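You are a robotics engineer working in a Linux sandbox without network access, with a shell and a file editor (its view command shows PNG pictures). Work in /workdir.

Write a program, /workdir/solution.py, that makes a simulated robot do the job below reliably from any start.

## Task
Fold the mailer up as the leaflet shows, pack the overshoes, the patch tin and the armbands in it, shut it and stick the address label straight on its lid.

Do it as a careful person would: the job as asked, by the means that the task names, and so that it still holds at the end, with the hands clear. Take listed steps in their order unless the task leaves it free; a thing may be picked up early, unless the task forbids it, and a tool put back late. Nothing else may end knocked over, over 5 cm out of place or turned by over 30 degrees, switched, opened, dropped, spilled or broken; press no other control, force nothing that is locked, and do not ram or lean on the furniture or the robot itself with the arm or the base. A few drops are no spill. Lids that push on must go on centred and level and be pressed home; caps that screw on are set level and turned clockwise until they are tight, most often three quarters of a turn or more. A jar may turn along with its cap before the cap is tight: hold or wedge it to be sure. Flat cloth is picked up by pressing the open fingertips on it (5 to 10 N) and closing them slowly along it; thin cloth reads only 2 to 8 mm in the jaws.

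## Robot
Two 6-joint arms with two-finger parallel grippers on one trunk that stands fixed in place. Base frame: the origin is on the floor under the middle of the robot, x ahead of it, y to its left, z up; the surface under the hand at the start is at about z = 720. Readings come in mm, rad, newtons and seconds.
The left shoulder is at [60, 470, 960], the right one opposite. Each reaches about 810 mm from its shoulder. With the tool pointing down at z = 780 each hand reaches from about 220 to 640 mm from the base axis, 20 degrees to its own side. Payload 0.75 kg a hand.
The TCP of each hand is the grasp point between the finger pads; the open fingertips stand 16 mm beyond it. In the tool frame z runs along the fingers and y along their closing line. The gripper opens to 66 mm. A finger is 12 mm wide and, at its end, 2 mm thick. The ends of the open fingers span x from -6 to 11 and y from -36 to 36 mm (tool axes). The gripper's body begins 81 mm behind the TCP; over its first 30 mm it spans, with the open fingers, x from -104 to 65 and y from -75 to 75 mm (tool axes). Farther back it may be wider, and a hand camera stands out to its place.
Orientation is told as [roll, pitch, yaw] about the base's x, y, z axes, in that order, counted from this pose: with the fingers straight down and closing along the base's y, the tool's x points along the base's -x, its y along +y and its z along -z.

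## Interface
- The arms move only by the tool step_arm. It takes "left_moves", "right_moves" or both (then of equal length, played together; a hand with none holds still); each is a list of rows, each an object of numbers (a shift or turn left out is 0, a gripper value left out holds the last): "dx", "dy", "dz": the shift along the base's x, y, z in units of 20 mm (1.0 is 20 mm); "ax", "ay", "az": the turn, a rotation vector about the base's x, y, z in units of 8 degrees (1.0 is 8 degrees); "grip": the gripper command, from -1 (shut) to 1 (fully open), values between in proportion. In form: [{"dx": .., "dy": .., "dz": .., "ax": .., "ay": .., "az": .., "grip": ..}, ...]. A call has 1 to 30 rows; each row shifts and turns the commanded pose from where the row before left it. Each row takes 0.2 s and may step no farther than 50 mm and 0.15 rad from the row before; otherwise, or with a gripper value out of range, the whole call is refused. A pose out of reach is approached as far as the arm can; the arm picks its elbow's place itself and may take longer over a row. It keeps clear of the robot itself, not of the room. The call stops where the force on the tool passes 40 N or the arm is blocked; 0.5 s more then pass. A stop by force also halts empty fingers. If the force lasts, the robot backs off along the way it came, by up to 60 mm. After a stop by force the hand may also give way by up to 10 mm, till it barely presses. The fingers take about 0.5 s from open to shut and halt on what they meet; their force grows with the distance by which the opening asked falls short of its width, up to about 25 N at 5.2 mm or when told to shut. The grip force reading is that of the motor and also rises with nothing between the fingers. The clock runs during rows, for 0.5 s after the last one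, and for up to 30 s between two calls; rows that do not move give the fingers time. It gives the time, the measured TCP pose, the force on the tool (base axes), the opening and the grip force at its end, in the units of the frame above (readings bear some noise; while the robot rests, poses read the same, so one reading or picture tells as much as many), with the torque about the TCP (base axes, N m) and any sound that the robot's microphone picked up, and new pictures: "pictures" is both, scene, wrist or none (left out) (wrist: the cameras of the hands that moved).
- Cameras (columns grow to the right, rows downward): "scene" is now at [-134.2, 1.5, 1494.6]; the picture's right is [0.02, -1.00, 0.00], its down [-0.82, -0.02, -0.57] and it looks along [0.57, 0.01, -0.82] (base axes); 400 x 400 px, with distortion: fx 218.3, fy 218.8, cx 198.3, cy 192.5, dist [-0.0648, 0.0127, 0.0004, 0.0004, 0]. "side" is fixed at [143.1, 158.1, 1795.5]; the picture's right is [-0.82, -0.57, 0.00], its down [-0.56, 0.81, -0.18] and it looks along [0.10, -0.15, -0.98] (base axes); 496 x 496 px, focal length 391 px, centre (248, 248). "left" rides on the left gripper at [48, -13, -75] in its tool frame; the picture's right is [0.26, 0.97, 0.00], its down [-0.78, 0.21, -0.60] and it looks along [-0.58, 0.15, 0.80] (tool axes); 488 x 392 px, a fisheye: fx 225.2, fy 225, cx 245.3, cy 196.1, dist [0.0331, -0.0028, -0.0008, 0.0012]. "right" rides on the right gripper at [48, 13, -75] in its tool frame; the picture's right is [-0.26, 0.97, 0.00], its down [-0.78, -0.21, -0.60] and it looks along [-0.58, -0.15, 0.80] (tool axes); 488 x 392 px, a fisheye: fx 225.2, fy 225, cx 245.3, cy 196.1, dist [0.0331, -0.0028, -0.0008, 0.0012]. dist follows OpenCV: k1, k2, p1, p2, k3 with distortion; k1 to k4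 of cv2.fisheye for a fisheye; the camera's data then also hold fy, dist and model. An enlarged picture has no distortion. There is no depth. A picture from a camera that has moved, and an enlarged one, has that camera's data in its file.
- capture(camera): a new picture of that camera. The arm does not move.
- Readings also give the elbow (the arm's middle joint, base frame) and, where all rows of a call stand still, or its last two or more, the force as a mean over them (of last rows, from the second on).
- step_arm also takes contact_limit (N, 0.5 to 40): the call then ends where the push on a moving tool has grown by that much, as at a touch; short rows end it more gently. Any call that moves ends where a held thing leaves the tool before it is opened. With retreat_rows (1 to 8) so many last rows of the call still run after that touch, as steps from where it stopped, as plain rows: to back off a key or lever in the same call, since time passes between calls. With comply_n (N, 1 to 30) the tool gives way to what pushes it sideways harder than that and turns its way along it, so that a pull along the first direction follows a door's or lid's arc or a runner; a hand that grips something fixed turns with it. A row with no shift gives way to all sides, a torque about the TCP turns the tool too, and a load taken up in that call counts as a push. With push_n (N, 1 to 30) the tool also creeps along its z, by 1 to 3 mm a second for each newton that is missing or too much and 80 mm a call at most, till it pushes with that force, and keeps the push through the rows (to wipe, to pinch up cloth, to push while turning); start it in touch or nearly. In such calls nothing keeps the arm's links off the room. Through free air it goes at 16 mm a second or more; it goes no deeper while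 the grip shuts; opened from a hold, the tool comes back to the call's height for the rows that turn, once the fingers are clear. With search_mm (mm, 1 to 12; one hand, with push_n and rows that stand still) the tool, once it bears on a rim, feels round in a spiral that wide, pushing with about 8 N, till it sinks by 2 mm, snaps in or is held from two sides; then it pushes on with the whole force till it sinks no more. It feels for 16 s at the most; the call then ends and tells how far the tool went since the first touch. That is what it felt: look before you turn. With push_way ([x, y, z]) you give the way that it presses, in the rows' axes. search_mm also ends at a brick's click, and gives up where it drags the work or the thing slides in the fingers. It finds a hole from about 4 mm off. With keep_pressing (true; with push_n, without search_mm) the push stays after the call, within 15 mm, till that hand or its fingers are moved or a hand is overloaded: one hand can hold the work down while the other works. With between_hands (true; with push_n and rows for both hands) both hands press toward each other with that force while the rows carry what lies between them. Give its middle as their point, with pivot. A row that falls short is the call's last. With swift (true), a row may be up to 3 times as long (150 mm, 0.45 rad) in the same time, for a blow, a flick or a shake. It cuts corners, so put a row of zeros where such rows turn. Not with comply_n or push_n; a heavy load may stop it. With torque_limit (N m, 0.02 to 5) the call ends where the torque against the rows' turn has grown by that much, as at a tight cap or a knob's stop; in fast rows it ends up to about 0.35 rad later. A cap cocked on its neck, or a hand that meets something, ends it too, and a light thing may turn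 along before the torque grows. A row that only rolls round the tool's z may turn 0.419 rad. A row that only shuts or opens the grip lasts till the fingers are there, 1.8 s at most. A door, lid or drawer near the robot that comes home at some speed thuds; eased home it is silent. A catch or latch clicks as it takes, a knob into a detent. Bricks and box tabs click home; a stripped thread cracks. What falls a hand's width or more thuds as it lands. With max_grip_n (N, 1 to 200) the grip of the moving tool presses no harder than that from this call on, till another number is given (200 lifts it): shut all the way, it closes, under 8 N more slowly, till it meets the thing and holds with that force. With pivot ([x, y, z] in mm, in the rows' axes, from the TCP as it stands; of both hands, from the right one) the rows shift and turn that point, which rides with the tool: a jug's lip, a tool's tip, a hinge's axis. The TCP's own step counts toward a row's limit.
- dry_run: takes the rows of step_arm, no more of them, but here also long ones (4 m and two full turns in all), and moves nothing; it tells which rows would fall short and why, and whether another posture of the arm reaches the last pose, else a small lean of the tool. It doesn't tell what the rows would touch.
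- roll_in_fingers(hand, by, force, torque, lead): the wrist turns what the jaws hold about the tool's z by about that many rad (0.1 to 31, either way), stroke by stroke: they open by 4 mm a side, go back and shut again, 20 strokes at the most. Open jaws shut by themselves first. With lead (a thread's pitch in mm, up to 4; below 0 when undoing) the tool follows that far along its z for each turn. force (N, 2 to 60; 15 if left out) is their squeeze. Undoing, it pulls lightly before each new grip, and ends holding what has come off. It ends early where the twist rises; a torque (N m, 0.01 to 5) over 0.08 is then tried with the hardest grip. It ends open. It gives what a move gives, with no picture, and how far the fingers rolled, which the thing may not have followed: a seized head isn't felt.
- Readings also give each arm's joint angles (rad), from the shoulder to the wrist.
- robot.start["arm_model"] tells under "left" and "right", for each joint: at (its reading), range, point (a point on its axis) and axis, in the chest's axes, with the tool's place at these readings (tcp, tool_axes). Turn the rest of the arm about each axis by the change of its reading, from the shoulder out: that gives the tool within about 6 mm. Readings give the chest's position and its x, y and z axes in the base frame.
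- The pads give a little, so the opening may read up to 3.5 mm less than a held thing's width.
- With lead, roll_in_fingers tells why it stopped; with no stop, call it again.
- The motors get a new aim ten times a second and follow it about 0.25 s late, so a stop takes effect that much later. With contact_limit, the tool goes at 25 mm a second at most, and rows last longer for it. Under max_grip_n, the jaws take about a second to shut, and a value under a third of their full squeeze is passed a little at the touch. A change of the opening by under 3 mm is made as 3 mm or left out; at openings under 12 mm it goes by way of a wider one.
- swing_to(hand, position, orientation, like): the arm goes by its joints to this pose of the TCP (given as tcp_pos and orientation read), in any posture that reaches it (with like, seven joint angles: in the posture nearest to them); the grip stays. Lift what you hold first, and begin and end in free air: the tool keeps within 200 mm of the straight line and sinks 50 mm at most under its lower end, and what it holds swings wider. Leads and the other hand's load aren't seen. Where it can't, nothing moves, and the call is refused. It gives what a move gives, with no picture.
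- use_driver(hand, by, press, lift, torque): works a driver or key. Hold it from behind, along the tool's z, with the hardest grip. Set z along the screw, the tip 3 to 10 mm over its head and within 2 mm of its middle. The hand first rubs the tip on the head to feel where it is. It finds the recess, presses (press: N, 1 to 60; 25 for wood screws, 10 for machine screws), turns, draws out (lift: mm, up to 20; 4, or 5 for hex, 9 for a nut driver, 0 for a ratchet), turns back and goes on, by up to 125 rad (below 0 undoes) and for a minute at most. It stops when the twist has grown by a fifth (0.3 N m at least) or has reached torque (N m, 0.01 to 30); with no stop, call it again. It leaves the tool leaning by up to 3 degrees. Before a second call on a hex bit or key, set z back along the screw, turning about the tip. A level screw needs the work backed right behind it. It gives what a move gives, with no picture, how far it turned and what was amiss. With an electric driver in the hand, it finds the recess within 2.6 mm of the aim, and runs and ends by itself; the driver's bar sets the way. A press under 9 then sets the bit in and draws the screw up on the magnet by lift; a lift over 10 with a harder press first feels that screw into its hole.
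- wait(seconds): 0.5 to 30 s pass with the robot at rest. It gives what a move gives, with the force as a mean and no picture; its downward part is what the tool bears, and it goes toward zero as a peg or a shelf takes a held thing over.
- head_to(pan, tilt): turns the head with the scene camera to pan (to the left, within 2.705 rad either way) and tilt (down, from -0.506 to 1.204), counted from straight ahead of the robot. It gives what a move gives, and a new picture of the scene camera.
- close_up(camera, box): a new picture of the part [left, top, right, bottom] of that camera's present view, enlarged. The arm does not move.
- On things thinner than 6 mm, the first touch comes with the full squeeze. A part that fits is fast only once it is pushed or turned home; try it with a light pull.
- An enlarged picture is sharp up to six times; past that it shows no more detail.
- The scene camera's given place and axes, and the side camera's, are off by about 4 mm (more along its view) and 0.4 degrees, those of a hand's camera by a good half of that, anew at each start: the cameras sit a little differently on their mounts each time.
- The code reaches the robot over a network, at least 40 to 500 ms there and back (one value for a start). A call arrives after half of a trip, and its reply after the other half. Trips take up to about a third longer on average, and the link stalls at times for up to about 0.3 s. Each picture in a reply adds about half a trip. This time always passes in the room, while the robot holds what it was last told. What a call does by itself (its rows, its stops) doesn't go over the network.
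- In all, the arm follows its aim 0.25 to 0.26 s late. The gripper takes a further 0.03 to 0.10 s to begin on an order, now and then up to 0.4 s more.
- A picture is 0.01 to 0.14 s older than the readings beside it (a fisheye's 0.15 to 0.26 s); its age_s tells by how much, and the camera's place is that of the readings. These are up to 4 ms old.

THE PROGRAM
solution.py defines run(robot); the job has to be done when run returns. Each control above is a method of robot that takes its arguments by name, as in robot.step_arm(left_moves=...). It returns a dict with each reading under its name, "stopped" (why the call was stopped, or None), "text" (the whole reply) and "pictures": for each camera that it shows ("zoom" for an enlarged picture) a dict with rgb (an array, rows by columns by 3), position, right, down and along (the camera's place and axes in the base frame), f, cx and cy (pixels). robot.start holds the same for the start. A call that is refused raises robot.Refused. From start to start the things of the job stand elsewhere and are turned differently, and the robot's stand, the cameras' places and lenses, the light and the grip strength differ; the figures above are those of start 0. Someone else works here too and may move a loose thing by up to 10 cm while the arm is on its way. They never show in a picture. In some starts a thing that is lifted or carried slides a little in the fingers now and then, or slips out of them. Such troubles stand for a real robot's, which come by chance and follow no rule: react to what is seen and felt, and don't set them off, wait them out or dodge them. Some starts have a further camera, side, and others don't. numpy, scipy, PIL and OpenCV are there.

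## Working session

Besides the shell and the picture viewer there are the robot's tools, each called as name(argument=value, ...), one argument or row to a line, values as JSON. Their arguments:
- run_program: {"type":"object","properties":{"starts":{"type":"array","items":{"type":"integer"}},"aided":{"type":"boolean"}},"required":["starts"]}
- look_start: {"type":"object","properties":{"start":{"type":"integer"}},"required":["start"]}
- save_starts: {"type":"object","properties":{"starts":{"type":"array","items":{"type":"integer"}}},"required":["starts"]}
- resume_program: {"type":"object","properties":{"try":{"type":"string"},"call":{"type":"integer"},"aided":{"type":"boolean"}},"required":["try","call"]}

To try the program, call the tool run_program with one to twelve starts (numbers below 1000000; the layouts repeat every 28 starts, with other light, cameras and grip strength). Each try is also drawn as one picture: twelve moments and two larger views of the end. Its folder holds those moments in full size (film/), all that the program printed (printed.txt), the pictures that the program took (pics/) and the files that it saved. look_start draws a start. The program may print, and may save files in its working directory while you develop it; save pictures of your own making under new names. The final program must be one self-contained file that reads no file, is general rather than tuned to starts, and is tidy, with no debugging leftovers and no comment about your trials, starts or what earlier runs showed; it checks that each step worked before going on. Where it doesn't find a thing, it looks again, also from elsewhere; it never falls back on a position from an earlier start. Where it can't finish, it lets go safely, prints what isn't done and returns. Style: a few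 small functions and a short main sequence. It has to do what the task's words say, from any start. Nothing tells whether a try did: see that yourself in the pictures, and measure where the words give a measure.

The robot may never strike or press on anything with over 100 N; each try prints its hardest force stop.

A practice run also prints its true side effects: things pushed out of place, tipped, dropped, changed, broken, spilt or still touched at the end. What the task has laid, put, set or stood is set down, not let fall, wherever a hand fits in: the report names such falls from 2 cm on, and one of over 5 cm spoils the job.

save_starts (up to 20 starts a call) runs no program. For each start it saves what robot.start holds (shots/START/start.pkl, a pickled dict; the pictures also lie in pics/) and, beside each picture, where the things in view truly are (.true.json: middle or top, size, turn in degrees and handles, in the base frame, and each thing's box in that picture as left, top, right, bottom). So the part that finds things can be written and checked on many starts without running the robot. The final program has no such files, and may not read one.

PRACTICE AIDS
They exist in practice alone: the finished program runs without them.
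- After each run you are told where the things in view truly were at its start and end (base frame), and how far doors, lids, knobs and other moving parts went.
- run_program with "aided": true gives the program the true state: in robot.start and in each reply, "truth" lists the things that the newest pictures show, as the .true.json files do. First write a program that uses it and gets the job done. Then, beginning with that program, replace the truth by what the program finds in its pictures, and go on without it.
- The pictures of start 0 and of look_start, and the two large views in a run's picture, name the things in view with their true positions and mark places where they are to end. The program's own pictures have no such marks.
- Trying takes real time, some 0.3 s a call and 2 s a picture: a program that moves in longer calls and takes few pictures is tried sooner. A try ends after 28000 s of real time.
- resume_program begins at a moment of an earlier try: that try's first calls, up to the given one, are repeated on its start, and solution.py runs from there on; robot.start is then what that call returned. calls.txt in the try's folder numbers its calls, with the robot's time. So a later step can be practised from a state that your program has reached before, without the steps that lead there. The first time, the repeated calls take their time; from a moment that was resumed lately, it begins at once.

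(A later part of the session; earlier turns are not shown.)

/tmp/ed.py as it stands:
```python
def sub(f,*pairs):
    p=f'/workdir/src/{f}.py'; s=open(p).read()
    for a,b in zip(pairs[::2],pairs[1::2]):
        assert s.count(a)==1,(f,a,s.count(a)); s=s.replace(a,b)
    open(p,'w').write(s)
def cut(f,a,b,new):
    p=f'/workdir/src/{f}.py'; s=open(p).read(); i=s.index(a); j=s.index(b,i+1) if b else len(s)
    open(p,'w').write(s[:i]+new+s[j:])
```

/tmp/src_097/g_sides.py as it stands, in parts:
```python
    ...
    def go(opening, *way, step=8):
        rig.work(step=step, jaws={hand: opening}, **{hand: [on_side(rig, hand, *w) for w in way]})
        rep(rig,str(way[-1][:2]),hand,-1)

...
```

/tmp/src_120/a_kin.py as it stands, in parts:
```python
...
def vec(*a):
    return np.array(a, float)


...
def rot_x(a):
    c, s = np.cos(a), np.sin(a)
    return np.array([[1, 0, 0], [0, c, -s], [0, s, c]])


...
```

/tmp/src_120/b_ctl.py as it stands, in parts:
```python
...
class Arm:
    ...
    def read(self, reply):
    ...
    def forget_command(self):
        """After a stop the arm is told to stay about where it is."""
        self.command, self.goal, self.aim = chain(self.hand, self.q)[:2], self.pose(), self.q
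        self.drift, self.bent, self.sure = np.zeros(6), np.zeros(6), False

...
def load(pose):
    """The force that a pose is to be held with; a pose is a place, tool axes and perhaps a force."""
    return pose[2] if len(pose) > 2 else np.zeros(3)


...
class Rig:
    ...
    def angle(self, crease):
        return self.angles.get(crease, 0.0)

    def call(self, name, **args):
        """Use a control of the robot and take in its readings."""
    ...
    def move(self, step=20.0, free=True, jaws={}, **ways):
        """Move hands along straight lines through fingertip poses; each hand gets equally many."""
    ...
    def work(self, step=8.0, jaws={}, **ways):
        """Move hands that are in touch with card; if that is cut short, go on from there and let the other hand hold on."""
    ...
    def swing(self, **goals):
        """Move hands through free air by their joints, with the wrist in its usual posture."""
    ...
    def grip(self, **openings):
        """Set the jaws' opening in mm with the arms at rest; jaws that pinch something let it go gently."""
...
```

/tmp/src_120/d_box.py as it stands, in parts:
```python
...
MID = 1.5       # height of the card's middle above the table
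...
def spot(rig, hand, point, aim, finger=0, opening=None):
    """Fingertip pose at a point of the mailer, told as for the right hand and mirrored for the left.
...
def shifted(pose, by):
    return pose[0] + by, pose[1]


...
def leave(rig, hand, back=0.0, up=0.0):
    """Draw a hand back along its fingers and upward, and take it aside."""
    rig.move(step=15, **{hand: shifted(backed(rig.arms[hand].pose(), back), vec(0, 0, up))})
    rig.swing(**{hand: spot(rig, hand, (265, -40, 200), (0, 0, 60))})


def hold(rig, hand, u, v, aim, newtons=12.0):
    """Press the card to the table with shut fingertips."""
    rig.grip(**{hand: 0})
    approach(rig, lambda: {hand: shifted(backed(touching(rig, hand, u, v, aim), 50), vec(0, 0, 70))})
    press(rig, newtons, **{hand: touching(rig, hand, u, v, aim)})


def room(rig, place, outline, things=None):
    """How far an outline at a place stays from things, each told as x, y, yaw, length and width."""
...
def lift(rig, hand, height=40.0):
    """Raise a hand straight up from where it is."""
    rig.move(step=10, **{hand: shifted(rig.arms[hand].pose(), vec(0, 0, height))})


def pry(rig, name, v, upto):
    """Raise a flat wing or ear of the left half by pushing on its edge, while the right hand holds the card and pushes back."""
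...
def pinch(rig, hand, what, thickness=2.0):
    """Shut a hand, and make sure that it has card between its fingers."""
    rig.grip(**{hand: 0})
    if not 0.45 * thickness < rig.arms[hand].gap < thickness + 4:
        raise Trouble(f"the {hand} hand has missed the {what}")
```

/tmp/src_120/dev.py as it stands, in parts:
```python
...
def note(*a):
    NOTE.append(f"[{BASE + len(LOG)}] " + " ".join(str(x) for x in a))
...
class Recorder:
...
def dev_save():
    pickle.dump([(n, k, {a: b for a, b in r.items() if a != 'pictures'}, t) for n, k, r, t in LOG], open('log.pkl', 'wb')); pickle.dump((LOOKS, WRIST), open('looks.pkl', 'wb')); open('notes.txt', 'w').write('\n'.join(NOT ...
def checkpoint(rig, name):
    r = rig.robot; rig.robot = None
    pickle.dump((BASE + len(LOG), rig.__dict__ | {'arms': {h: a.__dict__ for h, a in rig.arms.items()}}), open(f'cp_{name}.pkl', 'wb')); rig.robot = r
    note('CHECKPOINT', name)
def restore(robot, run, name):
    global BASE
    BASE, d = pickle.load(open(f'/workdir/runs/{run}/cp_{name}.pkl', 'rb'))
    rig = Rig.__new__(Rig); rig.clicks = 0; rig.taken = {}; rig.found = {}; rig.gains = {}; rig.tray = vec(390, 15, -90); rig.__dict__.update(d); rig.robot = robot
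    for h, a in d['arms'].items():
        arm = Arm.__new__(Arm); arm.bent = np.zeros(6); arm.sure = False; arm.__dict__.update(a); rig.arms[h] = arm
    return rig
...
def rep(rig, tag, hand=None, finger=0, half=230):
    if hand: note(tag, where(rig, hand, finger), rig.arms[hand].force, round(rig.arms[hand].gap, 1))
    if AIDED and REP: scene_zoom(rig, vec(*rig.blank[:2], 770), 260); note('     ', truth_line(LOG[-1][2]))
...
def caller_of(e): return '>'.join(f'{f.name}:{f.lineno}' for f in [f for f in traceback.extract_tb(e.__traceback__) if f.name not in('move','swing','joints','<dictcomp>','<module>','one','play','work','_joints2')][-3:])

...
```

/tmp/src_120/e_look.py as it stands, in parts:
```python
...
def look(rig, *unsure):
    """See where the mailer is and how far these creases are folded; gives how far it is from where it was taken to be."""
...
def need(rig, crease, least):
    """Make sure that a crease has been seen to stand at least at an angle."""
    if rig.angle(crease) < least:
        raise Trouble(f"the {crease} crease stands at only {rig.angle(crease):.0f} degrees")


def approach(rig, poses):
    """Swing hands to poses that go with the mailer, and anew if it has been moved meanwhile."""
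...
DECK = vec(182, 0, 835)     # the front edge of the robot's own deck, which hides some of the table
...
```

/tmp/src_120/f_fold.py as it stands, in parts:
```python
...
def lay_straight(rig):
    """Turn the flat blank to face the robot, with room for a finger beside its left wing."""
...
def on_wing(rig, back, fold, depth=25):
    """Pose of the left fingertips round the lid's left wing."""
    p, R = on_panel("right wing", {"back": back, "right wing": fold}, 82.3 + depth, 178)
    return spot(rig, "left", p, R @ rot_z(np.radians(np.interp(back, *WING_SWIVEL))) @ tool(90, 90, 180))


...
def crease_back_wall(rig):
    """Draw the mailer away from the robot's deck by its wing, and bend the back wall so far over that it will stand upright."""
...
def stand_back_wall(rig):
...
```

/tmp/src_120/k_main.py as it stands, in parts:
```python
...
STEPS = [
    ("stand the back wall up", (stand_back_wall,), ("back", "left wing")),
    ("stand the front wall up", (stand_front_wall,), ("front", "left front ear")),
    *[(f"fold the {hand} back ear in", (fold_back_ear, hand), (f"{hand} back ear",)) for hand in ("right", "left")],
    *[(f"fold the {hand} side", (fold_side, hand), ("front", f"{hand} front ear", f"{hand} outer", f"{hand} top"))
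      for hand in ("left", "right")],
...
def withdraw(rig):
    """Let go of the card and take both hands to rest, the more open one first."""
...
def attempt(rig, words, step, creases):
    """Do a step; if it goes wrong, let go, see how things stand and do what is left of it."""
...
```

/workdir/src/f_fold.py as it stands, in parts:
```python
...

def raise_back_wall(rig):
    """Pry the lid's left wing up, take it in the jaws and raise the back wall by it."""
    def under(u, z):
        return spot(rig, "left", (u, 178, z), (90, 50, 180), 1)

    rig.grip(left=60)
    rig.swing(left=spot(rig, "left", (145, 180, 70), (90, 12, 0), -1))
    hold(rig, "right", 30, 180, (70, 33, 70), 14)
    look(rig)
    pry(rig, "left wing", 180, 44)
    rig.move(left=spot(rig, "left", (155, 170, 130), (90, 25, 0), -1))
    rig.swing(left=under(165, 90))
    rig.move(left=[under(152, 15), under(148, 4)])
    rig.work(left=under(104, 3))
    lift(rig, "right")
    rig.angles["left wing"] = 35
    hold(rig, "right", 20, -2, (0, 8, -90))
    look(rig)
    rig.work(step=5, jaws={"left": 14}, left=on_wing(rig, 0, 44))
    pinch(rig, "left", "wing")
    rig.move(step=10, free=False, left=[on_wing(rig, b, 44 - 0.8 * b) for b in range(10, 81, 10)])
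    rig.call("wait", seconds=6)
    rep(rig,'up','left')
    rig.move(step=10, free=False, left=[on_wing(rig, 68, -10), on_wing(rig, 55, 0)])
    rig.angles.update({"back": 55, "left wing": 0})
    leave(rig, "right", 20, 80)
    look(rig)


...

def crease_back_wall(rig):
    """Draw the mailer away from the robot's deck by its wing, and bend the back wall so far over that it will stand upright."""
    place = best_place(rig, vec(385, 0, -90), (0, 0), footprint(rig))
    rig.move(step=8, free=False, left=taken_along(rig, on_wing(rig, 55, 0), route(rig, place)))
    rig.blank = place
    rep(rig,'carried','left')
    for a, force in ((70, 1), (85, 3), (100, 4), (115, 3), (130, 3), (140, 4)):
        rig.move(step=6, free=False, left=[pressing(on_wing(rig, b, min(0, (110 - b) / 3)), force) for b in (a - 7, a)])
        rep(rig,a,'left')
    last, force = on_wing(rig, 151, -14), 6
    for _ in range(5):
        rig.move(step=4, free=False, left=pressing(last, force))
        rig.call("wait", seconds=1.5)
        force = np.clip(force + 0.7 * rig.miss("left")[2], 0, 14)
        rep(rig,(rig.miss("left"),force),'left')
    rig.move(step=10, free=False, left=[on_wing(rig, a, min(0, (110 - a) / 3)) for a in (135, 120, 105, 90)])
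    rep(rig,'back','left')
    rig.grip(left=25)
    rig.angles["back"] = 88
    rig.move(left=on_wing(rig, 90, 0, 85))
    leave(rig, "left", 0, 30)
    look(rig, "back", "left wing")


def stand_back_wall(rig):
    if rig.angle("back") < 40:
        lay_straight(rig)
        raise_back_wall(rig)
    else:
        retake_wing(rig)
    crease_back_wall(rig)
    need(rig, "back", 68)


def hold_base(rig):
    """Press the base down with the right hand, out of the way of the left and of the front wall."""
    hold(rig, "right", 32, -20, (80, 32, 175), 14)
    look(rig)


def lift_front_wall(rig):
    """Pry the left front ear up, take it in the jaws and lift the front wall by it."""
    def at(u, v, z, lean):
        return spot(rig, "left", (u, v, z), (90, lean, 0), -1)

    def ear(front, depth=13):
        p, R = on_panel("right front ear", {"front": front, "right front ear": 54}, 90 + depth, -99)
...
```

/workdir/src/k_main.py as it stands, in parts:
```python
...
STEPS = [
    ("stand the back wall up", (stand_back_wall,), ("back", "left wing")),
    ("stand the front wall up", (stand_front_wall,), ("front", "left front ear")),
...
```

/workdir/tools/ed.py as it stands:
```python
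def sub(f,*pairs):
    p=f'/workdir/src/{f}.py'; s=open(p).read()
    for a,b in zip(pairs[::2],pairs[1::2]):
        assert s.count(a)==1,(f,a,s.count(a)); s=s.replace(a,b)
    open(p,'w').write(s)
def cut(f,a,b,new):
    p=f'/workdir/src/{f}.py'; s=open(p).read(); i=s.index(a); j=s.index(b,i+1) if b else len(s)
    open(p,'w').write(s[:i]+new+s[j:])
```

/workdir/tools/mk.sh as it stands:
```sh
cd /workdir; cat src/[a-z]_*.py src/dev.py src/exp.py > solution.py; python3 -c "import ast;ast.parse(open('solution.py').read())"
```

```bash
cd /workdir && python3 - <<'EOF'
import pickle,numpy as np
np.set_printoptions(precision=2,suppress=True,linewidth=200)
L=pickle.load(open('runs/121_start2039/log.pkl','rb'))
for k in list(range(118,140)):
    n,kw,r,t=L[k-1]
    if 'right_force' in r:
        print(k,n,{x[0]:len(v) for x,v in kw.items() if 'moves' in x},np.array(r['right_tcp_pos']),np.array(r['right_force']),np.delete(r['right_joint angles'],2))
        for l in r['text'].split('\n'):
            if 'reach' in l or l.startswith('stopped'): print('     ',l[:700])
EOF
python3 - <<'EOF'
import pickle,glob
s=pickle.load(open(sorted(glob.glob('/workdir/shots/*/start.pkl'))[0],'rb'))
for h in ('left','right'):
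    m=s['arm_model'][h]
    J=m['joints'] if isinstance(m,dict) and 'joints' in m else m
    print(h,[j['range'] for j in J] if isinstance(J,list) else J)
EOF
```

```text
118 step_arm {'r': 28} [271.7 -15.8 861.1] [ 5.5 15.8 -4.3] [ 1.22  0.55  1.46 -0.24  1.03  2.92]
120 step_arm {'r': 6} [270.3 -23.3 746.5] [ -5.1 -11.8   4.7] [ 1.2   0.74  1.55 -0.24  0.75  2.95]
121 step_arm {'r': 4} [269.8 -27.  737.7] [-0.5  2.9 13.2] [ 1.19  0.76  1.55 -0.22  0.76  2.92]
123 step_arm {'l': 3} [269.8 -27.  737.7] [-0.3  2.9 14.6] [ 1.19  0.76  1.55 -0.22  0.76  2.92]
124 step_arm {'l': 2} [269.8 -27.  737.7] [ 0.7  5.2 15.3] [ 1.19  0.76  1.55 -0.23  0.76  2.92]
125 step_arm {'l': 24} [270.  -27.2 737.7] [ 0.4  3.2 15.7] [ 1.19  0.76  1.55 -0.23  0.76  2.92]
126 wait {} [269.7 -27.  737.8] [-0.9  2.8 14.9] [ 1.19  0.76  1.55 -0.23  0.76  2.92]
127 step_arm {'l': 6} [270.5 -27.8 737.8] [ 1.7  3.1 14.5] [ 1.19  0.76  1.55 -0.23  0.76  2.92]
128 step_arm {'r': 7} [270.5 -27.8 737.8] [ 1.2  1.7 13. ] [ 1.19  0.76  1.55 -0.23  0.76  2.92]
      right hand out of reach, approached as far as the arm can: row 1 (row 1: the arm would meet the robot's body; short by 14.0 mm and 0.0 rad)
129 step_arm {'l': 1} [270.5 -27.9 737.8] [ 1.3  2.  12.6] [ 1.19  0.76  1.55 -0.23  0.76  2.92]
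130 step_arm {'l': 8} [270.5 -27.9 737.8] [ 0.9  2.4 12. ] [ 1.19  0.76  1.55 -0.23  0.76  2.92]
131 step_arm {'l': 12} [270.5 -27.9 737.8] [ 1.   2.2 12.9] [ 1.19  0.76  1.55 -0.23  0.76  2.92]
132 step_arm {'l': 22} [270.5 -28.  737.8] [ 1.   1.7 12.6] [ 1.19  0.76  1.55 -0.23  0.76  2.92]
133 step_arm {'r': 1} [270.5 -28.  737.8] [ 1.7  3.  12.9] [ 1.19  0.76  1.55 -0.23  0.76  2.92]
134 step_arm {'r': 12} [270.5 -28.  737.8] [ 1.2  2.  13.1] [ 1.19  0.76  1.55 -0.23  0.76  2.92]
      right hand out of reach, approached as far as the arm can: row 1 (row 1: the arm would meet the robot's body; short by 19.0 mm and 0.0 rad)
135 step_arm {'r': 12, 'l': 12} [270.5 -28.1 737.8] [ 2.3  5.3 10.8] [ 1.19  0.76  1.55 -0.23  0.76  2.92]
      right hand out of reach, approached as far as the arm can: row 1 (row 1: the arm would meet the robot's body; short by 15.0 mm and 0.0 rad)
136 step_arm {'r': 12, 'l': 12} [270.4 -28.1 737.8] [ 1.6  4.  11.6] [ 1.19  0.76  1.55 -0.23  0.76  2.92]
      right hand out of reach, approached as far as the arm can: row 1 (row 1: the arm would meet the robot's body; short by 17.0 mm and 0.0 rad)
137 step_arm {'r': 12, 'l': 12} [270.4 -28.1 737.8] [ 1.5  4.7 10.4] [ 1.19  0.76  1.55 -0.23  0.76  2.92]
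      right hand out of reach, approached as far as the arm can: row 1 (row 1: the arm would meet the robot's body; short by 16.0 mm and 0.0 rad)
138 swing_to {} [270.4 -28.3 737.9] [0.9 1.8 4.3] [ 1.19  0.76  1.55 -0.23  0.76  2.92]
139 step_arm {'r': 25} [ 261.6 -544.5  972.6] [11.3 -2.   0.8] [-0.31 -0.47  2.32 -0.05  1.25 -0.31]
left {'at': [0.29269, 0.00192, 0.0, 1.764, -0.0014, 1.38684, 0.2913], 'range': [[-3.05433, 3.05433], [-1.81514, 1.22173], [0.0, 0.0], [0.03491, 3.10669], [-3.05433, 3.05433], [-1.8326, 2.19911], [-3.05433, 3.05433]], 'point': [[60.0, 470.0, -48.0], [60.0, 470.0, 0.0], [60.0, 470.0, 0.0], [117.6, 452.6, 299.9], [305.4, 396.0, 261.1], [399.4, 367.7, 241.7], [398.3, 368.2, 137.0]], 'axis': [[0.0, 0.0, -1.0], [0.2885, 0.9575, 0.0], [0.0, 0.0, 0.0], [0.2885, 0.9575, 0.0], [-0.9393, 0.2831, 0.1939], [0.2888, 0.9574, 0.0014], [0.0103, -0.0046, 0.9999]], 'slides': [False, False, False, False, False, False, False], 'tcp': [397.4, 368.6, 42.0], 'tool_axes': [[-1.0, 0.0009, 0.0095], [0.0009, 1.0, 0.0046], [-0.0095, 0.0046, -0.9999]]}
right {'at': [1.08263, 0.4592, 0.0, 1.05889, 0.00035, 1.63764, 1.08176], 'range': [[-3.05433, 3.05433], [-1.81514, 1.22173], [0.0, 0.0], [0.03491, 3.10669], [-3.05433, 3.05433], [-1.8326, 2.19911], [-3.05433, 3.05433]], 'point': [[60.0, -470.0, -48.1], [60.0, -470.0, 0.0], [60.0, -470.0, 0.0], [147.4, -305.4, 242.5], [241.1, -129.0, 253.1], [287.9, -40.8, 258.3], [287.2, -42.1, 153.6]], 'axis': [[0.0, 0.0, 1.0], [-0.8832, 0.469, 0.0], [0.0, 0.0, 0.0], [-0.8832, 0.469, 0.0], [0.4683, 0.882, 0.0527], [-0.8832, 0.469, 0.0003], [-0.0069, -0.0123, -0.9999]], 'slides': [False, False, False, False, False, False, False], 'tcp': [286.6, -43.3, 58.6], 'tool_axes': [[-1.0, 0.0, 0.0061], [-0.0001, 0.9999, -0.0123], [-0.0061, -0.0123, -0.9999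]]}
```

```bash
cd /workdir && sed -n '1,/^def spot/p' src/d_box.py; echo; for f in runs/1[01][0-9]_*/notes.txt runs/09[5-9]_*/notes.txt; do a=$(grep -c "SEE pry.*left wing" $f); b=$(grep -c "SEE pry.*front ear" $f); x=$(grep "SEE raise_back_wall" $f | tail -2 | head -1 | sed 's/.*wall \[ *\([0-9]*\).*/\1/'); echo -n "$a/$b/$x "; done; echo
```

```text
# ---------------------------------------------------------------- the mailer's panels

MID = 1.5       # height of the card's middle above the table


def both_halves(half):
    return half + [(-u, v) for u, v in half[::-1]]


def make_panels():
    """Each panel: its parent, a point on its crease, the crease's axis, and its outline as it lies flat."""
    panels = {
        "base": (None, (0, 0), (1, 0), both_halves([(93.3, -54), (93.3, 54)])),
        "front": ("base", (0, -54), (-1, 0), both_halves([(5.2, -107.1), (9.1, -111.1), (11.2, -116.7), (90, -116.7), (90, -54)])),
        "back": ("base", (0, 54), (1, 0), both_halves([(90, 54), (90, 117)])),
        "lid": ("back", (0, 117), (1, 0), both_halves([(82.3, 117), (82.3, 221.5)])),
        "flap": ("lid", (0, 221.5), (1, 0), both_halves([(77.2, 221.5), (77.1, 256.7), (75.6, 263.9), (71.7, 270.1), (64, 276), (55.8, 277.8)]))}
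    ear = [(90, 57), (135.5, 57), (139.3, 61.1), (139.3, 98.7), (114.8, 113), (90, 114.7)]
    sides = {
        "front ear": ("front", 90, [(u, -v) for u, v in ear]),
        "back ear": ("back", 90, ear),
        "wing": ("lid", 82.3, [(82.3, 119), (90.5, 120.6), (99.4, 124.3), (108, 130), (118.2, 139.8), (127.6, 151.5), (135.6, 164),
                               (135.5, 195.5), (82.3, 214.7)]),
        "outer": ("base", 93.3, [(93.3, -55.4), (156.6, -55.4), (156.6, 55.4), (93.3, 55.4)]),
        "top": ("outer", 156.6, [(156.6, -51.2), (163.2, -51), (163.2, 51), (156.6, 51.2)]),
        "inner": ("top", 163.2, [(163.2, -51), (223.5, -48), (223.5, 48), (163.2, 51)])}
    for hand, s in SIDE.items():
        for name, (parent, u, outline) in sides.items():
            panels[f"{hand} {name}"] = (parent if parent in panels else f"{hand} {parent}", (s * u, 0), (0, -s),
                                        [(s * a, b) for a, b in outline])
    return panels


PANELS = make_panels()


def panel_poses(place, angles):
    """For each panel, the frame that takes its flat coordinates (w = 0 on the card's middle) into the room."""
    poses = {"base": (place[0] + place[1] @ vec(0, 0, MID), place[1])}
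    for name, (parent, point, axis, _) in PANELS.items():
        if parent:
            p, R = poses[parent]
            fold = turn(np.radians(angles.get(name, 0.0)) * vec(*axis, 0))
            poses[name] = p + R @ (vec(*point, 0) - fold @ vec(*point, 0)), R @ fold
    return poses


MIRROR = np.diag([1.0, -1.0, 1.0])
OTHER = {"left": "right", "right": "left"}


def spot(rig, hand, point, aim, finger=0, opening=None):

1/1/298 1/1/292 2/1/295 1/1/295 2/1/289 2/1/293 1/2/291 1/1/294 1/1/287 1/1/292 0/0/ 0/0/ 1/1/292 2/1/293 1/1/299 1/1/296 1/1/286 1/1/294 1/1/294 1/1/292 2/2/292 2/1/291 1/1/295 1/1/290 0/0/ 0/0/ 0/0/ 2/1/291 1/1/294 2/1/297 2/1/287 2/1/294 1/1/295 1/1/305 2/2/294 1/1/298 2/1/288 1/1/292 1/1/299 1/1/297 1/1/296 1/1/297 2/1/284 1/1/295 1/1/295 1/1/290 2/1/291 2/1/293 2/1/288 2/1/296 1/1/289 0/0/ 0/0/ 1/1/289 0/0/ 1/1/299 1/1/302 1/1/301 1/1/303 1/1/302 3/1/278 1/1/292 1/1/295 2/1/293 1/1/297 1/1/292 1/2/294 1/2/303 1/1/295 2/1/294 0/1/ 0/1/ 
```

```bash
cd /workdir && python3 - <<'EOF'
import sys; sys.path.insert(0,'tools')
from ed import *
sub('d_box','''    """For each panel, the frame that takes its flat coordinates (w = 0 on the card's middle) into the room."""
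    poses = {"base": (place[0] + place[1] @ vec(0, 0, MID), place[1])}
''','''    """For each panel, the frame that takes its flat coordinates (w = 0 on the card's middle) into the room.

    The angle "rock" raises the base about the back crease, as when the lid's weight has pulled the mailer over."""
    rock = angles.get("rock", 0.0)
    angles, rocked = {**angles, "back": angles.get("back", 0.0) + rock}, rot_x(np.radians(-rock))
    poses = {"base": (place[0] + place[1] @ (vec(0, 54, MID) - 54 * rocked[:, 1]), place[1] @ rocked)}
''')
cut('f_fold','def raise_back_wall','def crease_back_wall','''def hold_by_deck(rig):
    """Press the base down with the right hand, between the robot's deck and the lid."""
    look(rig)
    hold(rig, "right", 20, max(-2, DECK[0] + 108 - rig.blank[0]), (0, 8, -90))
    rig.angles["back"] = rig.angle("back") + rig.angles.pop("rock", 0)


def take_flat_wing(rig):
    """Pry the lid's left wing up and take it in the jaws."""
    def under(u, z):
        return spot(rig, "left", (u, 178, z), (90, 50, 180), 1)

    rig.grip(left=60)
    rig.swing(left=spot(rig, "left", (145, 180, 70), (90, 12, 0), -1))
    hold(rig, "right", 30, 180, (70, 33, 70), 14)
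    look(rig)
    pry(rig, "left wing", 180, 44)
    rig.move(left=spot(rig, "left", (155, 170, 130), (90, 25, 0), -1))
    rig.swing(left=under(165, 90))
    rig.move(left=[under(152, 15), under(148, 4)])
    rig.work(left=under(104, 3))
    lift(rig, "right")
    rig.angles["left wing"] = 35
    hold_by_deck(rig)
    look(rig)
    rig.work(step=5, jaws={"left": 14}, left=on_wing(rig, 0, 44))
    pinch(rig, "left", "wing")


def retake_wing(rig):
    """Take the left wing from the side when the back wall is already part way up."""
    def at(depth):
        return on_wing(rig, rig.angle("back"), max(rig.angle("left wing"), 42 - rig.angle("back")), depth)

    rig.grip(left=52)
    approach(rig, lambda: {"left": shifted(at(110), vec(0, 0, 30))})
    rig.move(step=12, left=[at(80), at(25)])
    pinch(rig, "left", "wing")


def raise_back_wall(rig):
    """Raise the back wall by the wing, as far as the right hand leaves it room, so that it stays half up; then let the base go."""
    top = np.interp(rig.blank[0] - DECK[0], (65, 95), (66, 80))
    rig.move(step=10, free=False, left=[on_wing(rig, b, 44 - 0.8 * b) for b in np.linspace(rig.angle("back"), top, 9)[1:]])
    rig.call("wait", seconds=6)
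    rep(rig,'up','left')
    rig.move(step=10, free=False, left=[on_wing(rig, top - 12, -10), on_wing(rig, 55, 0)])
    rig.angles.update({"back": 55, "left wing": 0})
    leave(rig, "right", 0, 100)
    look(rig)


''')
cut('f_fold','def stand_back_wall','def hold_base','''def stand_back_wall(rig):
    raised = rig.angle("back") + rig.angle("rock")
    if raised < 12:
        rig.angles.update(back=0, rock=0)
        lay_straight(rig)
        take_flat_wing(rig)
        raise_back_wall(rig)
    elif raised < 50:
        hold_by_deck(rig)
        look(rig, "back", "left wing")
        retake_wing(rig)
        raise_back_wall(rig)
    else:
        rig.angles["rock"] = 0
        retake_wing(rig)
        rig.work(left=on_wing(rig, 55, 0))
        rig.angles["back"] = 55
    crease_back_wall(rig)
    need(rig, "back", 68)


''')
sub('k_main','("back", "left wing")),','("back", "left wing", "rock")),')
EOF
cat > src/exp.py <<'EOF'
REP = False
def run(robot):
    rig = restore(Recorder(robot), '121_start2039', 'survey')
    for arm in rig.arms.values(): arm.read(robot.start); arm.forget_command(); arm.opening = 0 if arm.gap < 1 else arm.gap
    rig.blank = vec(290, 0, -93); rig.angles = {'back': 55, 'left wing': 0}
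    try:
        withdraw(rig); look(rig, *STEPS[0][2])
        attempt(rig, *STEPS[0]); checkpoint(rig, 's1')
        attempt(rig, *STEPS[1])
        print('dev: first steps only')
    except Exception as e: print(caller_of(e), repr(e)[:150]); note(traceback.format_exc())
    finally: dev_save()
EOF
sh tools/mk.sh
```

```text
(no output)
```

resume_program(
  try="121_start2039",
  call=152,
  aided=true,
)

```text
start 2039: the program ran to its end; ended at 526 s after 95 calls; force stops 0; side effects: none; picture: runs/122_start2039/film.png
truly, at the start (base frame, mm): mailer middle [251.0, 26.0, 721.0], turned -105.0 degrees; overshoes middle [385.0, 550.0, 737.0], turned 101.0 degrees; mailer inside top [255.0, 25.0, 723.0], turned -105.0 degrees; patch tin middle [419.0, 456.0, 737.0], turned 17.0 degrees; armbands middle [433.0, 379.0, 737.0], turned 22.0 degrees; address label middle [367.0, -271.0, 795.0], turned -77.0 degrees; small order board middle [410.0, 469.0, 724.0], turned 17.0 degrees; mailer back wall middle [334.0, 4.0, 721.0], turned to -0.0 degrees (shut 90.0, open 0.0); mailer left back ear middle [362.0, 114.0, 721.0], turned to 0.0 degrees (shut 90.0, open 0.0); mailer left outer wall middle [284.0, 147.0, 721.0], turned to -0.0 degrees (shut 90.0, open 0.0); mailer front wall middle [169.0, 49.0, 721.0], turned to -0.0 degrees (shut 90.0, open 0.0); mailer right back ear middle [302.0, -106.0, 721.0], turned to 0.0 degrees (shut 90.0, open 0.0); mailer lid middle [415.0, -18.0, 721.0], turned to -0.0 degrees (shut 90.0, open 0.0); mailer right outer wall middle [218.0, -94.0, 721.0], turned to -0.0 degrees (shut 90.0, open 0.0); mailer left wall top middle [293.0, 181.0, 721.0], turned to 0.0 degrees (shut 90.0, open 0.0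); mailer left front ear middle [200.0, 158.0, 721.0], turned to -0.0 degrees (shut 90.0, open 0.0)
truly, at the end (base frame, mm): mailer middle [372.0, 31.0, 721.0], turned -97.0 degrees; overshoes middle [385.0, 550.0, 737.0], turned 101.0 degrees; mailer inside top [376.0, 31.0, 723.0], turned -97.0 degrees; patch tin middle [419.0, 456.0, 737.0], turned 17.0 degrees; armbands middle [433.0, 379.0, 737.0], turned 22.0 degrees; address label middle [367.0, -271.0, 795.0], turned -77.0 degrees; mailer left front ear middle [321.0, 148.0, 752.0], turned to 31.7 degrees (shut 90.0, open 0.0); mailer front wall middle [298.0, 40.0, 745.0], turned to 48.9 degrees (shut 90.0, open 0.0); mailer left outer wall middle [386.0, 155.0, 721.0], turned to -0.0 degrees (shut 90.0, open 0.0); mailer left lid wing middle [450.0, 128.0, 836.0], turned to 2.7 degrees (shut 90.0, open 0.0); mailer lid middle [439.0, 23.0, 836.0], turned to 0.8 degrees (shut 90.0, open 0.0); mailer left wall top middle [390.0, 190.0, 722.0], turned to 0.2 degrees (shut 90.0, open 0.0); mailer back wall middle [429.0, 24.0, 753.0], turned to 82.8 degrees (shut 90.0, open 0.0); mailer left back ear middle [446.0, 137.0, 751.0], turned to -9.9 degrees (shut 90.0, open 0.0); mailer right front ear middle [286.0, -74.0, 744.0], turned to 0.2 degrees (shut 90.0, open 0.0); mailer tuck flap middle [448.0, 22.0, 916.0], turned to 0.2 degrees (shut 90.0, open 0.0)
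truly, parts that move: mailer back wall turns from 90 (shut) to 0 (open) degrees: -0 at the start, -0.1 to 146.2 on the way, 82.8 at the end; mailer left back ear turns from 90 (shut) to 0 (open) degrees: 0 at the start, -23.3 to 0.1 on the way, -9.9 at the end; mailer left outer wall turns from 90 (shut) to 0 (open) degrees: -0 at the start, -0 to 2.2 on the way, -0 at the end; mailer front wall turns from 90 (shut) to 0 (open) degrees: -0 at the start, -0 to 88.9 on the way, 48.9 at the end; mailer right back ear turns from 90 (shut) to 0 (open) degrees: 0 at the start, -10 to 0.2 on the way, -9.9 at the end; mailer lid turns from 90 (shut) to 0 (open) degrees: -0 at the start, -0.1 to 14.3 on the way, 0.8 at the end; mailer right outer wall turns from 90 (shut) to 0 (open) degrees: -0 at the start, -0 to 1.7 on the way, 0 at the end; mailer left wall top turns from 90 (shut) to 0 (open) degrees: 0 at the start, 0 to 0.3 on the way, 0.2 at the end
dev: first steps only
```

```bash
cd /workdir && cut -c1-200 runs/122_start2039/notes.txt | head -50
```

```text
[65]        Louwa=1 mailer@[316.0, 36.0, 752.0],-90.0,34
[65] SEE look [308.  33. -91.] moved [18. 33.  2.] err [0. 0. 0.] doubt 529 back:87/ left wing:-43/ rock:34/
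[66]        Louwa=1 mailer@[316.0, 36.0, 752.0],-90.0,34
[66] SEE look [306.  37. -91.] moved [-2.  4.  0.] err [-2.  4.  0.] doubt 123 back:-1/ left wing:-4/ rock:35/
[67]        Louwa=1 mailer@[316.0, 36.0, 752.0],-90.0,34
[67] SEE hold_by_deck [306.  36. -91.] moved [-0. -1.  0.] err [-2.  3.  0.] doubt 41
[70]        Rouwa=1 bawa=34 Louwa=1 mailer@[316.0, 36.0, 752.0],-90.0,34
[70] SEE approach [306.  36. -91.] moved [-0.  0. -0.] err [-2.  3.  0.] doubt 55
[73]        bawa=34 mailer@[305.0, 36.0, 721.0],-90.0,0
[73] SEE stand_back_wall [304.  36. -91.] moved [-2. -0.  0.] err [7. 3. 0.] doubt 54 back:33/34.4 left wing:1/
[77]        bawa=34 Lliwi=2 mailer@[305.0, 36.0, 721.0],-90.0,0
[77] SEE approach [304.  36. -91.] moved [ 0. -0. -0.] err [7. 3. 0.] doubt 54 back:33/34.4
[81] up [106.7  83.7 121.1] [10.4 -6.2 -8. ] 2.0
[85]        Lliwi=-1 li=3 bawa=51 mailer@[306.0, 35.0, 722.0],-89.0,0
[85] SEE raise_back_wall [305.  35. -90.] moved [ 1. -1.  1.] err [ 7.  3. -0.] doubt 63 back:53/51.2
[86] carried [109.9 123.4 100.1] [-16.5   3.5   5.8] 1.7
[87] 70 [109.4  93.7 113.4] [14.3 -2.8 -6.4] 1.7
[88] 85 [110.7  67.1 120.2] [13.8 -1.   4.4] 1.7
[89] 100 [110.2  35.3 122.6] [10.1 -1.   7.6] 1.7
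[90] 115 [108.8   3.9 116.7] [ 4.5  2.2 10.1] 1.7
[91] 130 [106.9 -24.8 100.6] [1.3 0.5 9.6] 1.7
[92] 140 [106.3 -37.7  85.4] [ 2.3 -0.7  9.7] 2.0
[94] (array([1.1, 0. , 1.6]), np.float64(7.119783155892719)) [106.6 -50.5  68.5] [ 5.3 -2.6  7.9] 2.4
[96] (array([ 0.4, -0.6,  0.1]), np.float64(7.204514782025706)) [106.  -51.1  67. ] [-6.5  4.9 12.8] 2.4
[98] (array([-0.1, -0.1, -0.6]), np.float64(6.777327897547128)) [106.4 -51.6  66.3] [ 1.4 -2.9  7.5] 2.4
[100] (array([-0.4,  0.2, -1.1]), np.float64(5.978986050357504)) [106.7 -51.9  65.8] [ 1.4 -3.   9.1] 2.4
[102] (array([-0.1,  0.2, -0.5]), np.float64(5.634522719529856)) [106.8 -51.6  66.4] [ 2.3 -3.2  8.9] 2.4
[103] back [107.6  54.  123. ] [-11.1   2.9   4. ] 1.7
[108]        Lliwi=3 Lbaea=-10 Lfrea=1 mailer@[379.0, 54.0, 721.0],-93.0,0
[108] SEE crease_back_wall [378.  54. -94.] moved [-7. -2. -4.] err [ 7.  3. -0.] doubt 106 back:88/ left wing:2/2.8
[108] CHECKPOINT s1
[113]        Lfrea=1 Lliwi=3 frwa=1 li=1 Lbaea=-10 mailer@[379.0, 54.0, 721.0],-93.0,0
[113] SEE approach [378.  53. -94.] moved [-0. -0. -0.] err [ 7.  3. -0.] doubt 59 back:88/
[116]        Lfrea=1 bawa=86 Lliwi=3 Lbaea=-10 mailer@[379.0, 53.0, 721.0],-93.0,0
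[116] SEE lift_front_wall [378.  53. -94.] moved [-0. -0.  0.] err [ 7.  4. -0.] doubt 31 back:87/86.3
[119] push [137.5 -80.    0.3] 2.4 1
[120] 15 [136.  -80.1  13.4] 2.0
[121] pried [120.2 -79.6  37.7] [-0.4  1.9 -9.4] 60.5
[123]        Lfrea=22 bawa=86 Lbaea=-10 Lliwi=3 mailer@[379.0, 53.0, 722.0],-93.0,0
[123] SEE pry [378.  53. -94.] moved [-0. -0. -0.] err [ 7.  3. -0.] doubt 41 left front ear:19/22.5 back:87/86.3
[130]        Lfrea=25 li=1 bawa=84 Rbaea=-10 mailer@[375.0, 42.0, 721.0],-93.0,0
[130] SEE approach [374.  42. -93.] moved [ -4. -11.   0.] err [7. 3. 0.] doubt 87 back:85/84.0
[133]        Lfrea=25 bawa=84 Rbaea=-10 mailer@[374.0, 42.0, 721.0],-93.0,0
[133] SEE hold_base [373.  41. -93.] moved [-0. -1.  0.] err [7. 3. 0.] doubt 86 back:85/84.0
[135] pinched [  98.4 -101.3   13. ] [-1.5 -0.3  6.5] 2.0
[137] lifted [ 97.7 -68.7  47.2] [-12.6   5.2   0.3] 3.7
[141]        frwa=24 Lfrea=32 Rouwa=1 bawa=84 Rbaea=-10 Lliwi=3 mailer@[374.0, 42.0, 721.0],-93.0,0
[141] SEE lift_front_wall [374.  41. -93.] moved [ 0. -0.  0.] err [8. 3. 1.] doubt 70 front:24/24.3 left front ear:30/31.7 back:85/83.9
[147] up [ 40.7 -49.   43.5] [-12.3   7.3   4.8] 40.5
[151]        Lfrea=32 frwa=49 Lliwi=3 li=1 bawa=83 Lbaea=-10 mailer@[372.0, 31.0, 721.0],-97.0,0
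```

resume_program(
  try="121_start2039",
  call=128,
  aided=true,
)

```text
start 2039: the program ran to its end; ended at 479 s after 98 calls; force stops 0; side effects: none; picture: runs/123_start2039/film.png
truly, at the start (base frame, mm): mailer middle [251.0, 26.0, 721.0], turned -105.0 degrees; overshoes middle [385.0, 550.0, 737.0], turned 101.0 degrees; mailer inside top [255.0, 25.0, 723.0], turned -105.0 degrees; patch tin middle [419.0, 456.0, 737.0], turned 17.0 degrees; armbands middle [433.0, 379.0, 737.0], turned 22.0 degrees; address label middle [367.0, -271.0, 795.0], turned -77.0 degrees; small order board middle [410.0, 469.0, 724.0], turned 17.0 degrees; mailer back wall middle [334.0, 4.0, 721.0], turned to -0.0 degrees (shut 90.0, open 0.0); mailer left back ear middle [362.0, 114.0, 721.0], turned to 0.0 degrees (shut 90.0, open 0.0); mailer left outer wall middle [284.0, 147.0, 721.0], turned to -0.0 degrees (shut 90.0, open 0.0); mailer front wall middle [169.0, 49.0, 721.0], turned to -0.0 degrees (shut 90.0, open 0.0); mailer right back ear middle [302.0, -106.0, 721.0], turned to 0.0 degrees (shut 90.0, open 0.0); mailer lid middle [415.0, -18.0, 721.0], turned to -0.0 degrees (shut 90.0, open 0.0); mailer right outer wall middle [218.0, -94.0, 721.0], turned to -0.0 degrees (shut 90.0, open 0.0); mailer left wall top middle [293.0, 181.0, 721.0], turned to 0.0 degrees (shut 90.0, open 0.0); mailer left front ear middle [200.0, 158.0, 721.0], turned to -0.0 degrees (shut 90.0, open 0.0)
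truly, at the end (base frame, mm): mailer middle [370.0, 29.0, 721.0], turned -96.0 degrees; overshoes middle [385.0, 550.0, 737.0], turned 101.0 degrees; mailer inside top [374.0, 29.0, 723.0], turned -96.0 degrees; patch tin middle [419.0, 456.0, 737.0], turned 17.0 degrees; armbands middle [433.0, 379.0, 737.0], turned 22.0 degrees; address label middle [367.0, -271.0, 795.0], turned -77.0 degrees; mailer left front ear middle [317.0, 145.0, 752.0], turned to 31.2 degrees (shut 90.0, open 0.0); mailer front wall middle [295.0, 37.0, 745.0], turned to 48.3 degrees (shut 90.0, open 0.0); mailer left outer wall middle [383.0, 153.0, 721.0], turned to -0.0 degrees (shut 90.0, open 0.0); mailer left lid wing middle [449.0, 126.0, 836.0], turned to 2.6 degrees (shut 90.0, open 0.0); mailer lid middle [439.0, 22.0, 836.0], turned to 0.6 degrees (shut 90.0, open 0.0); mailer left wall top middle [386.0, 188.0, 722.0], turned to 0.3 degrees (shut 90.0, open 0.0); mailer back wall middle [428.0, 23.0, 753.0], turned to 81.9 degrees (shut 90.0, open 0.0); mailer left back ear middle [443.0, 135.0, 751.0], turned to -8.8 degrees (shut 90.0, open 0.0); mailer right front ear middle [284.0, -76.0, 744.0], turned to 0.3 degrees (shut 90.0, open 0.0); mailer left inner wall middle [390.0, 222.0, 722.0], turned to 0.1 degrees (shut 90.0, open 0.0)
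truly, parts that move: mailer back wall turns from 90 (shut) to 0 (open) degrees: -0 at the start, -0.1 to 145.8 on the way, 81.9 at the end; mailer left back ear turns from 90 (shut) to 0 (open) degrees: 0 at the start, -22.1 to 0.1 on the way, -8.8 at the end; mailer left outer wall turns from 90 (shut) to 0 (open) degrees: -0 at the start, -0 to 1.5 on the way, -0 at the end; mailer front wall turns from 90 (shut) to 0 (open) degrees: -0 at the start, -0 to 88.1 on the way, 48.3 at the end; mailer right back ear turns from 90 (shut) to 0 (open) degrees: 0 at the start, -8.8 to 0.2 on the way, -8.8 at the end; mailer lid turns from 90 (shut) to 0 (open) degrees: -0 at the start, -0.2 to 12.5 on the way, 0.6 at the end; mailer right outer wall turns from 90 (shut) to 0 (open) degrees: -0 at the start, -0 to 1.5 on the way, 0.1 at the end; mailer left wall top turns from 90 (shut) to 0 (open) degrees: 0 at the start, 0 to 0.3 on the way, 0.3 at the end
dev: first steps only
```

resume_program(
  try="120_start2039",
  call=133,
  aided=true,
)

```text
start 2039: the program ran to its end; ended at 495 s after 95 calls; force stops 0; side effects: none; picture: runs/124_start2039/film.png
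truly, at the start (base frame, mm): mailer middle [251.0, 26.0, 721.0], turned -105.0 degrees; overshoes middle [385.0, 550.0, 737.0], turned 101.0 degrees; mailer inside top [255.0, 25.0, 723.0], turned -105.0 degrees; patch tin middle [419.0, 456.0, 737.0], turned 17.0 degrees; armbands middle [433.0, 379.0, 737.0], turned 22.0 degrees; address label middle [367.0, -271.0, 795.0], turned -77.0 degrees; small order board middle [410.0, 469.0, 724.0], turned 17.0 degrees; mailer back wall middle [334.0, 4.0, 721.0], turned to -0.0 degrees (shut 90.0, open 0.0); mailer left back ear middle [362.0, 114.0, 721.0], turned to 0.0 degrees (shut 90.0, open 0.0); mailer left outer wall middle [284.0, 147.0, 721.0], turned to -0.0 degrees (shut 90.0, open 0.0); mailer front wall middle [169.0, 49.0, 721.0], turned to -0.0 degrees (shut 90.0, open 0.0); mailer right back ear middle [302.0, -106.0, 721.0], turned to 0.0 degrees (shut 90.0, open 0.0); mailer lid middle [415.0, -18.0, 721.0], turned to -0.0 degrees (shut 90.0, open 0.0); mailer right outer wall middle [218.0, -94.0, 721.0], turned to -0.0 degrees (shut 90.0, open 0.0); mailer left wall top middle [293.0, 181.0, 721.0], turned to 0.0 degrees (shut 90.0, open 0.0); mailer left front ear middle [200.0, 158.0, 721.0], turned to -0.0 degrees (shut 90.0, open 0.0)
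truly, at the end (base frame, mm): mailer middle [362.0, 29.0, 721.0], turned -97.0 degrees; overshoes middle [385.0, 550.0, 737.0], turned 101.0 degrees; mailer inside top [366.0, 29.0, 723.0], turned -97.0 degrees; patch tin middle [419.0, 456.0, 737.0], turned 17.0 degrees; armbands middle [433.0, 379.0, 737.0], turned 22.0 degrees; address label middle [367.0, -271.0, 795.0], turned -77.0 degrees; mailer left front ear middle [313.0, 147.0, 753.0], turned to 31.5 degrees (shut 90.0, open 0.0); mailer front wall middle [289.0, 39.0, 745.0], turned to 49.7 degrees (shut 90.0, open 0.0); mailer left outer wall middle [379.0, 153.0, 722.0], turned to 0.0 degrees (shut 90.0, open 0.0); mailer left lid wing middle [440.0, 125.0, 837.0], turned to 2.7 degrees (shut 90.0, open 0.0); mailer lid middle [428.0, 21.0, 836.0], turned to 3.9 degrees (shut 90.0, open 0.0); mailer left wall top middle [383.0, 188.0, 722.0], turned to 0.5 degrees (shut 90.0, open 0.0); mailer back wall middle [420.0, 22.0, 753.0], turned to 82.3 degrees (shut 90.0, open 0.0); mailer left back ear middle [438.0, 134.0, 751.0], turned to -8.3 degrees (shut 90.0, open 0.0); mailer tuck flap middle [433.0, 20.0, 916.0], turned to 0.2 degrees (shut 90.0, open 0.0); mailer right front ear middle [275.0, -74.0, 745.0], turned to 0.2 degrees (shut 90.0, open 0.0)
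truly, parts that move: mailer back wall turns from 90 (shut) to 0 (open) degrees: -0 at the start, -0 to 145.5 on the way, 82.3 at the end; mailer left back ear turns from 90 (shut) to 0 (open) degrees: 0 at the start, -21.3 to 0.1 on the way, -8.3 at the end; mailer left outer wall turns from 90 (shut) to 0 (open) degrees: -0 at the start, -0 to 2.4 on the way, 0 at the end; mailer front wall turns from 90 (shut) to 0 (open) degrees: -0 at the start, -0.8 to 90.4 on the way, 49.7 at the end; mailer right back ear turns from 90 (shut) to 0 (open) degrees: 0 at the start, -8.4 to 0.2 on the way, -8.3 at the end; mailer lid turns from 90 (shut) to 0 (open) degrees: -0 at the start, -0.3 to 17.1 on the way, 3.9 at the end; mailer right outer wall turns from 90 (shut) to 0 (open) degrees: -0 at the start, -0 to 2.7 on the way, 0 at the end; mailer left wall top turns from 90 (shut) to 0 (open) degrees: 0 at the start, 0 to 0.7 on the way, 0.5 at the end
dev: first steps only
```

```bash
cd /workdir && cp src/full.txt src/exp.py && python3 tools/final.py && md5sum solution.py && cp solution.py /tmp/clean_125.py && diff /tmp/clean_120.py solution.py | head -150
```

```text
undefined: set()
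unused: []
  unused local in dark_to_light {'far'}
  unused local in light_to_dark {'deep'}
2102 lines; longest 145
960cbf42e6a7247359eb968d84efad3a  solution.py
721,722c721,726
<     """For each panel, the frame that takes its flat coordinates (w = 0 on the card's middle) into the room."""
<     poses = {"base": (place[0] + place[1] @ vec(0, 0, MID), place[1])}
---
>     """For each panel, the frame that takes its flat coordinates (w = 0 on the card's middle) into the room.
> 
>     The angle "rock" raises the base about the back crease, as when the lid's weight has pulled the mailer over."""
>     rock = angles.get("rock", 0.0)
>     angles, rocked = {**angles, "back": angles.get("back", 0.0) + rock}, rot_x(np.radians(-rock))
>     poses = {"base": (place[0] + place[1] @ (vec(0, 54, MID) - 54 * rocked[:, 1]), place[1] @ rocked)}
1243,1244c1247,1255
< def raise_back_wall(rig):
<     """Pry the lid's left wing up, take it in the jaws and raise the back wall by it."""
---
> def hold_by_deck(rig):
>     """Press the base down with the right hand, between the robot's deck and the lid."""
>     look(rig)
>     hold(rig, "right", 20, max(-2, DECK[0] + 108 - rig.blank[0]), (0, 8, -90))
>     rig.angles["back"] = rig.angle("back") + rig.angles.pop("rock", 0)
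> 
> 
> def take_flat_wing(rig):
>     """Pry the lid's left wing up and take it in the jaws."""
1259c1270
<     hold(rig, "right", 20, -2, (0, 8, -90))
---
>     hold_by_deck(rig)
1263,1268d1273
<     rig.move(step=10, free=False, left=[on_wing(rig, b, 44 - 0.8 * b) for b in range(10, 81, 10)])
<     rig.call("wait", seconds=6)
<     rig.move(step=10, free=False, left=[on_wing(rig, 68, -10), on_wing(rig, 55, 0)])
<     rig.angles.update({"back": 55, "left wing": 0})
<     leave(rig, "right", 20, 80)
<     look(rig)
1272c1277
<     """Take the left wing from the side when the back wall is already half up."""
---
>     """Take the left wing from the side when the back wall is already part way up."""
1274c1279
<         return on_wing(rig, rig.angle("back"), rig.angle("left wing"), depth)
---
>         return on_wing(rig, rig.angle("back"), max(rig.angle("left wing"), 42 - rig.angle("back")), depth)
1276c1281
<     rig.grip(left=36)
---
>     rig.grip(left=52)
1280,1281c1285,1295
<     rig.work(left=on_wing(rig, 55, 0))
<     rig.angles["back"] = 55
---
> 
> 
> def raise_back_wall(rig):
>     """Raise the back wall by the wing, as far as the right hand leaves it room, so that it stays half up; then let the base go."""
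>     top = np.interp(rig.blank[0] - DECK[0], (65, 95), (66, 80))
>     rig.move(step=10, free=False, left=[on_wing(rig, b, 44 - 0.8 * b) for b in np.linspace(rig.angle("back"), top, 9)[1:]])
>     rig.call("wait", seconds=6)
>     rig.move(step=10, free=False, left=[on_wing(rig, top - 12, -10), on_wing(rig, 55, 0)])
>     rig.angles.update({"back": 55, "left wing": 0})
>     leave(rig, "right", 0, 100)
>     look(rig)
1305c1319,1321
<     if rig.angle("back") < 40:
---
>     raised = rig.angle("back") + rig.angle("rock")
>     if raised < 12:
>         rig.angles.update(back=0, rock=0)
1306a1323,1328
>         take_flat_wing(rig)
>         raise_back_wall(rig)
>     elif raised < 50:
>         hold_by_deck(rig)
>         look(rig, "back", "left wing")
>         retake_wing(rig)
1308a1331
>         rig.angles["rock"] = 0
1309a1333,1334
>         rig.work(left=on_wing(rig, 55, 0))
>         rig.angles["back"] = 55
2007c2032
<     ("stand the back wall up", (stand_back_wall,), ("back", "left wing")),
---
>     ("stand the back wall up", (stand_back_wall,), ("back", "left wing", "rock")),
```

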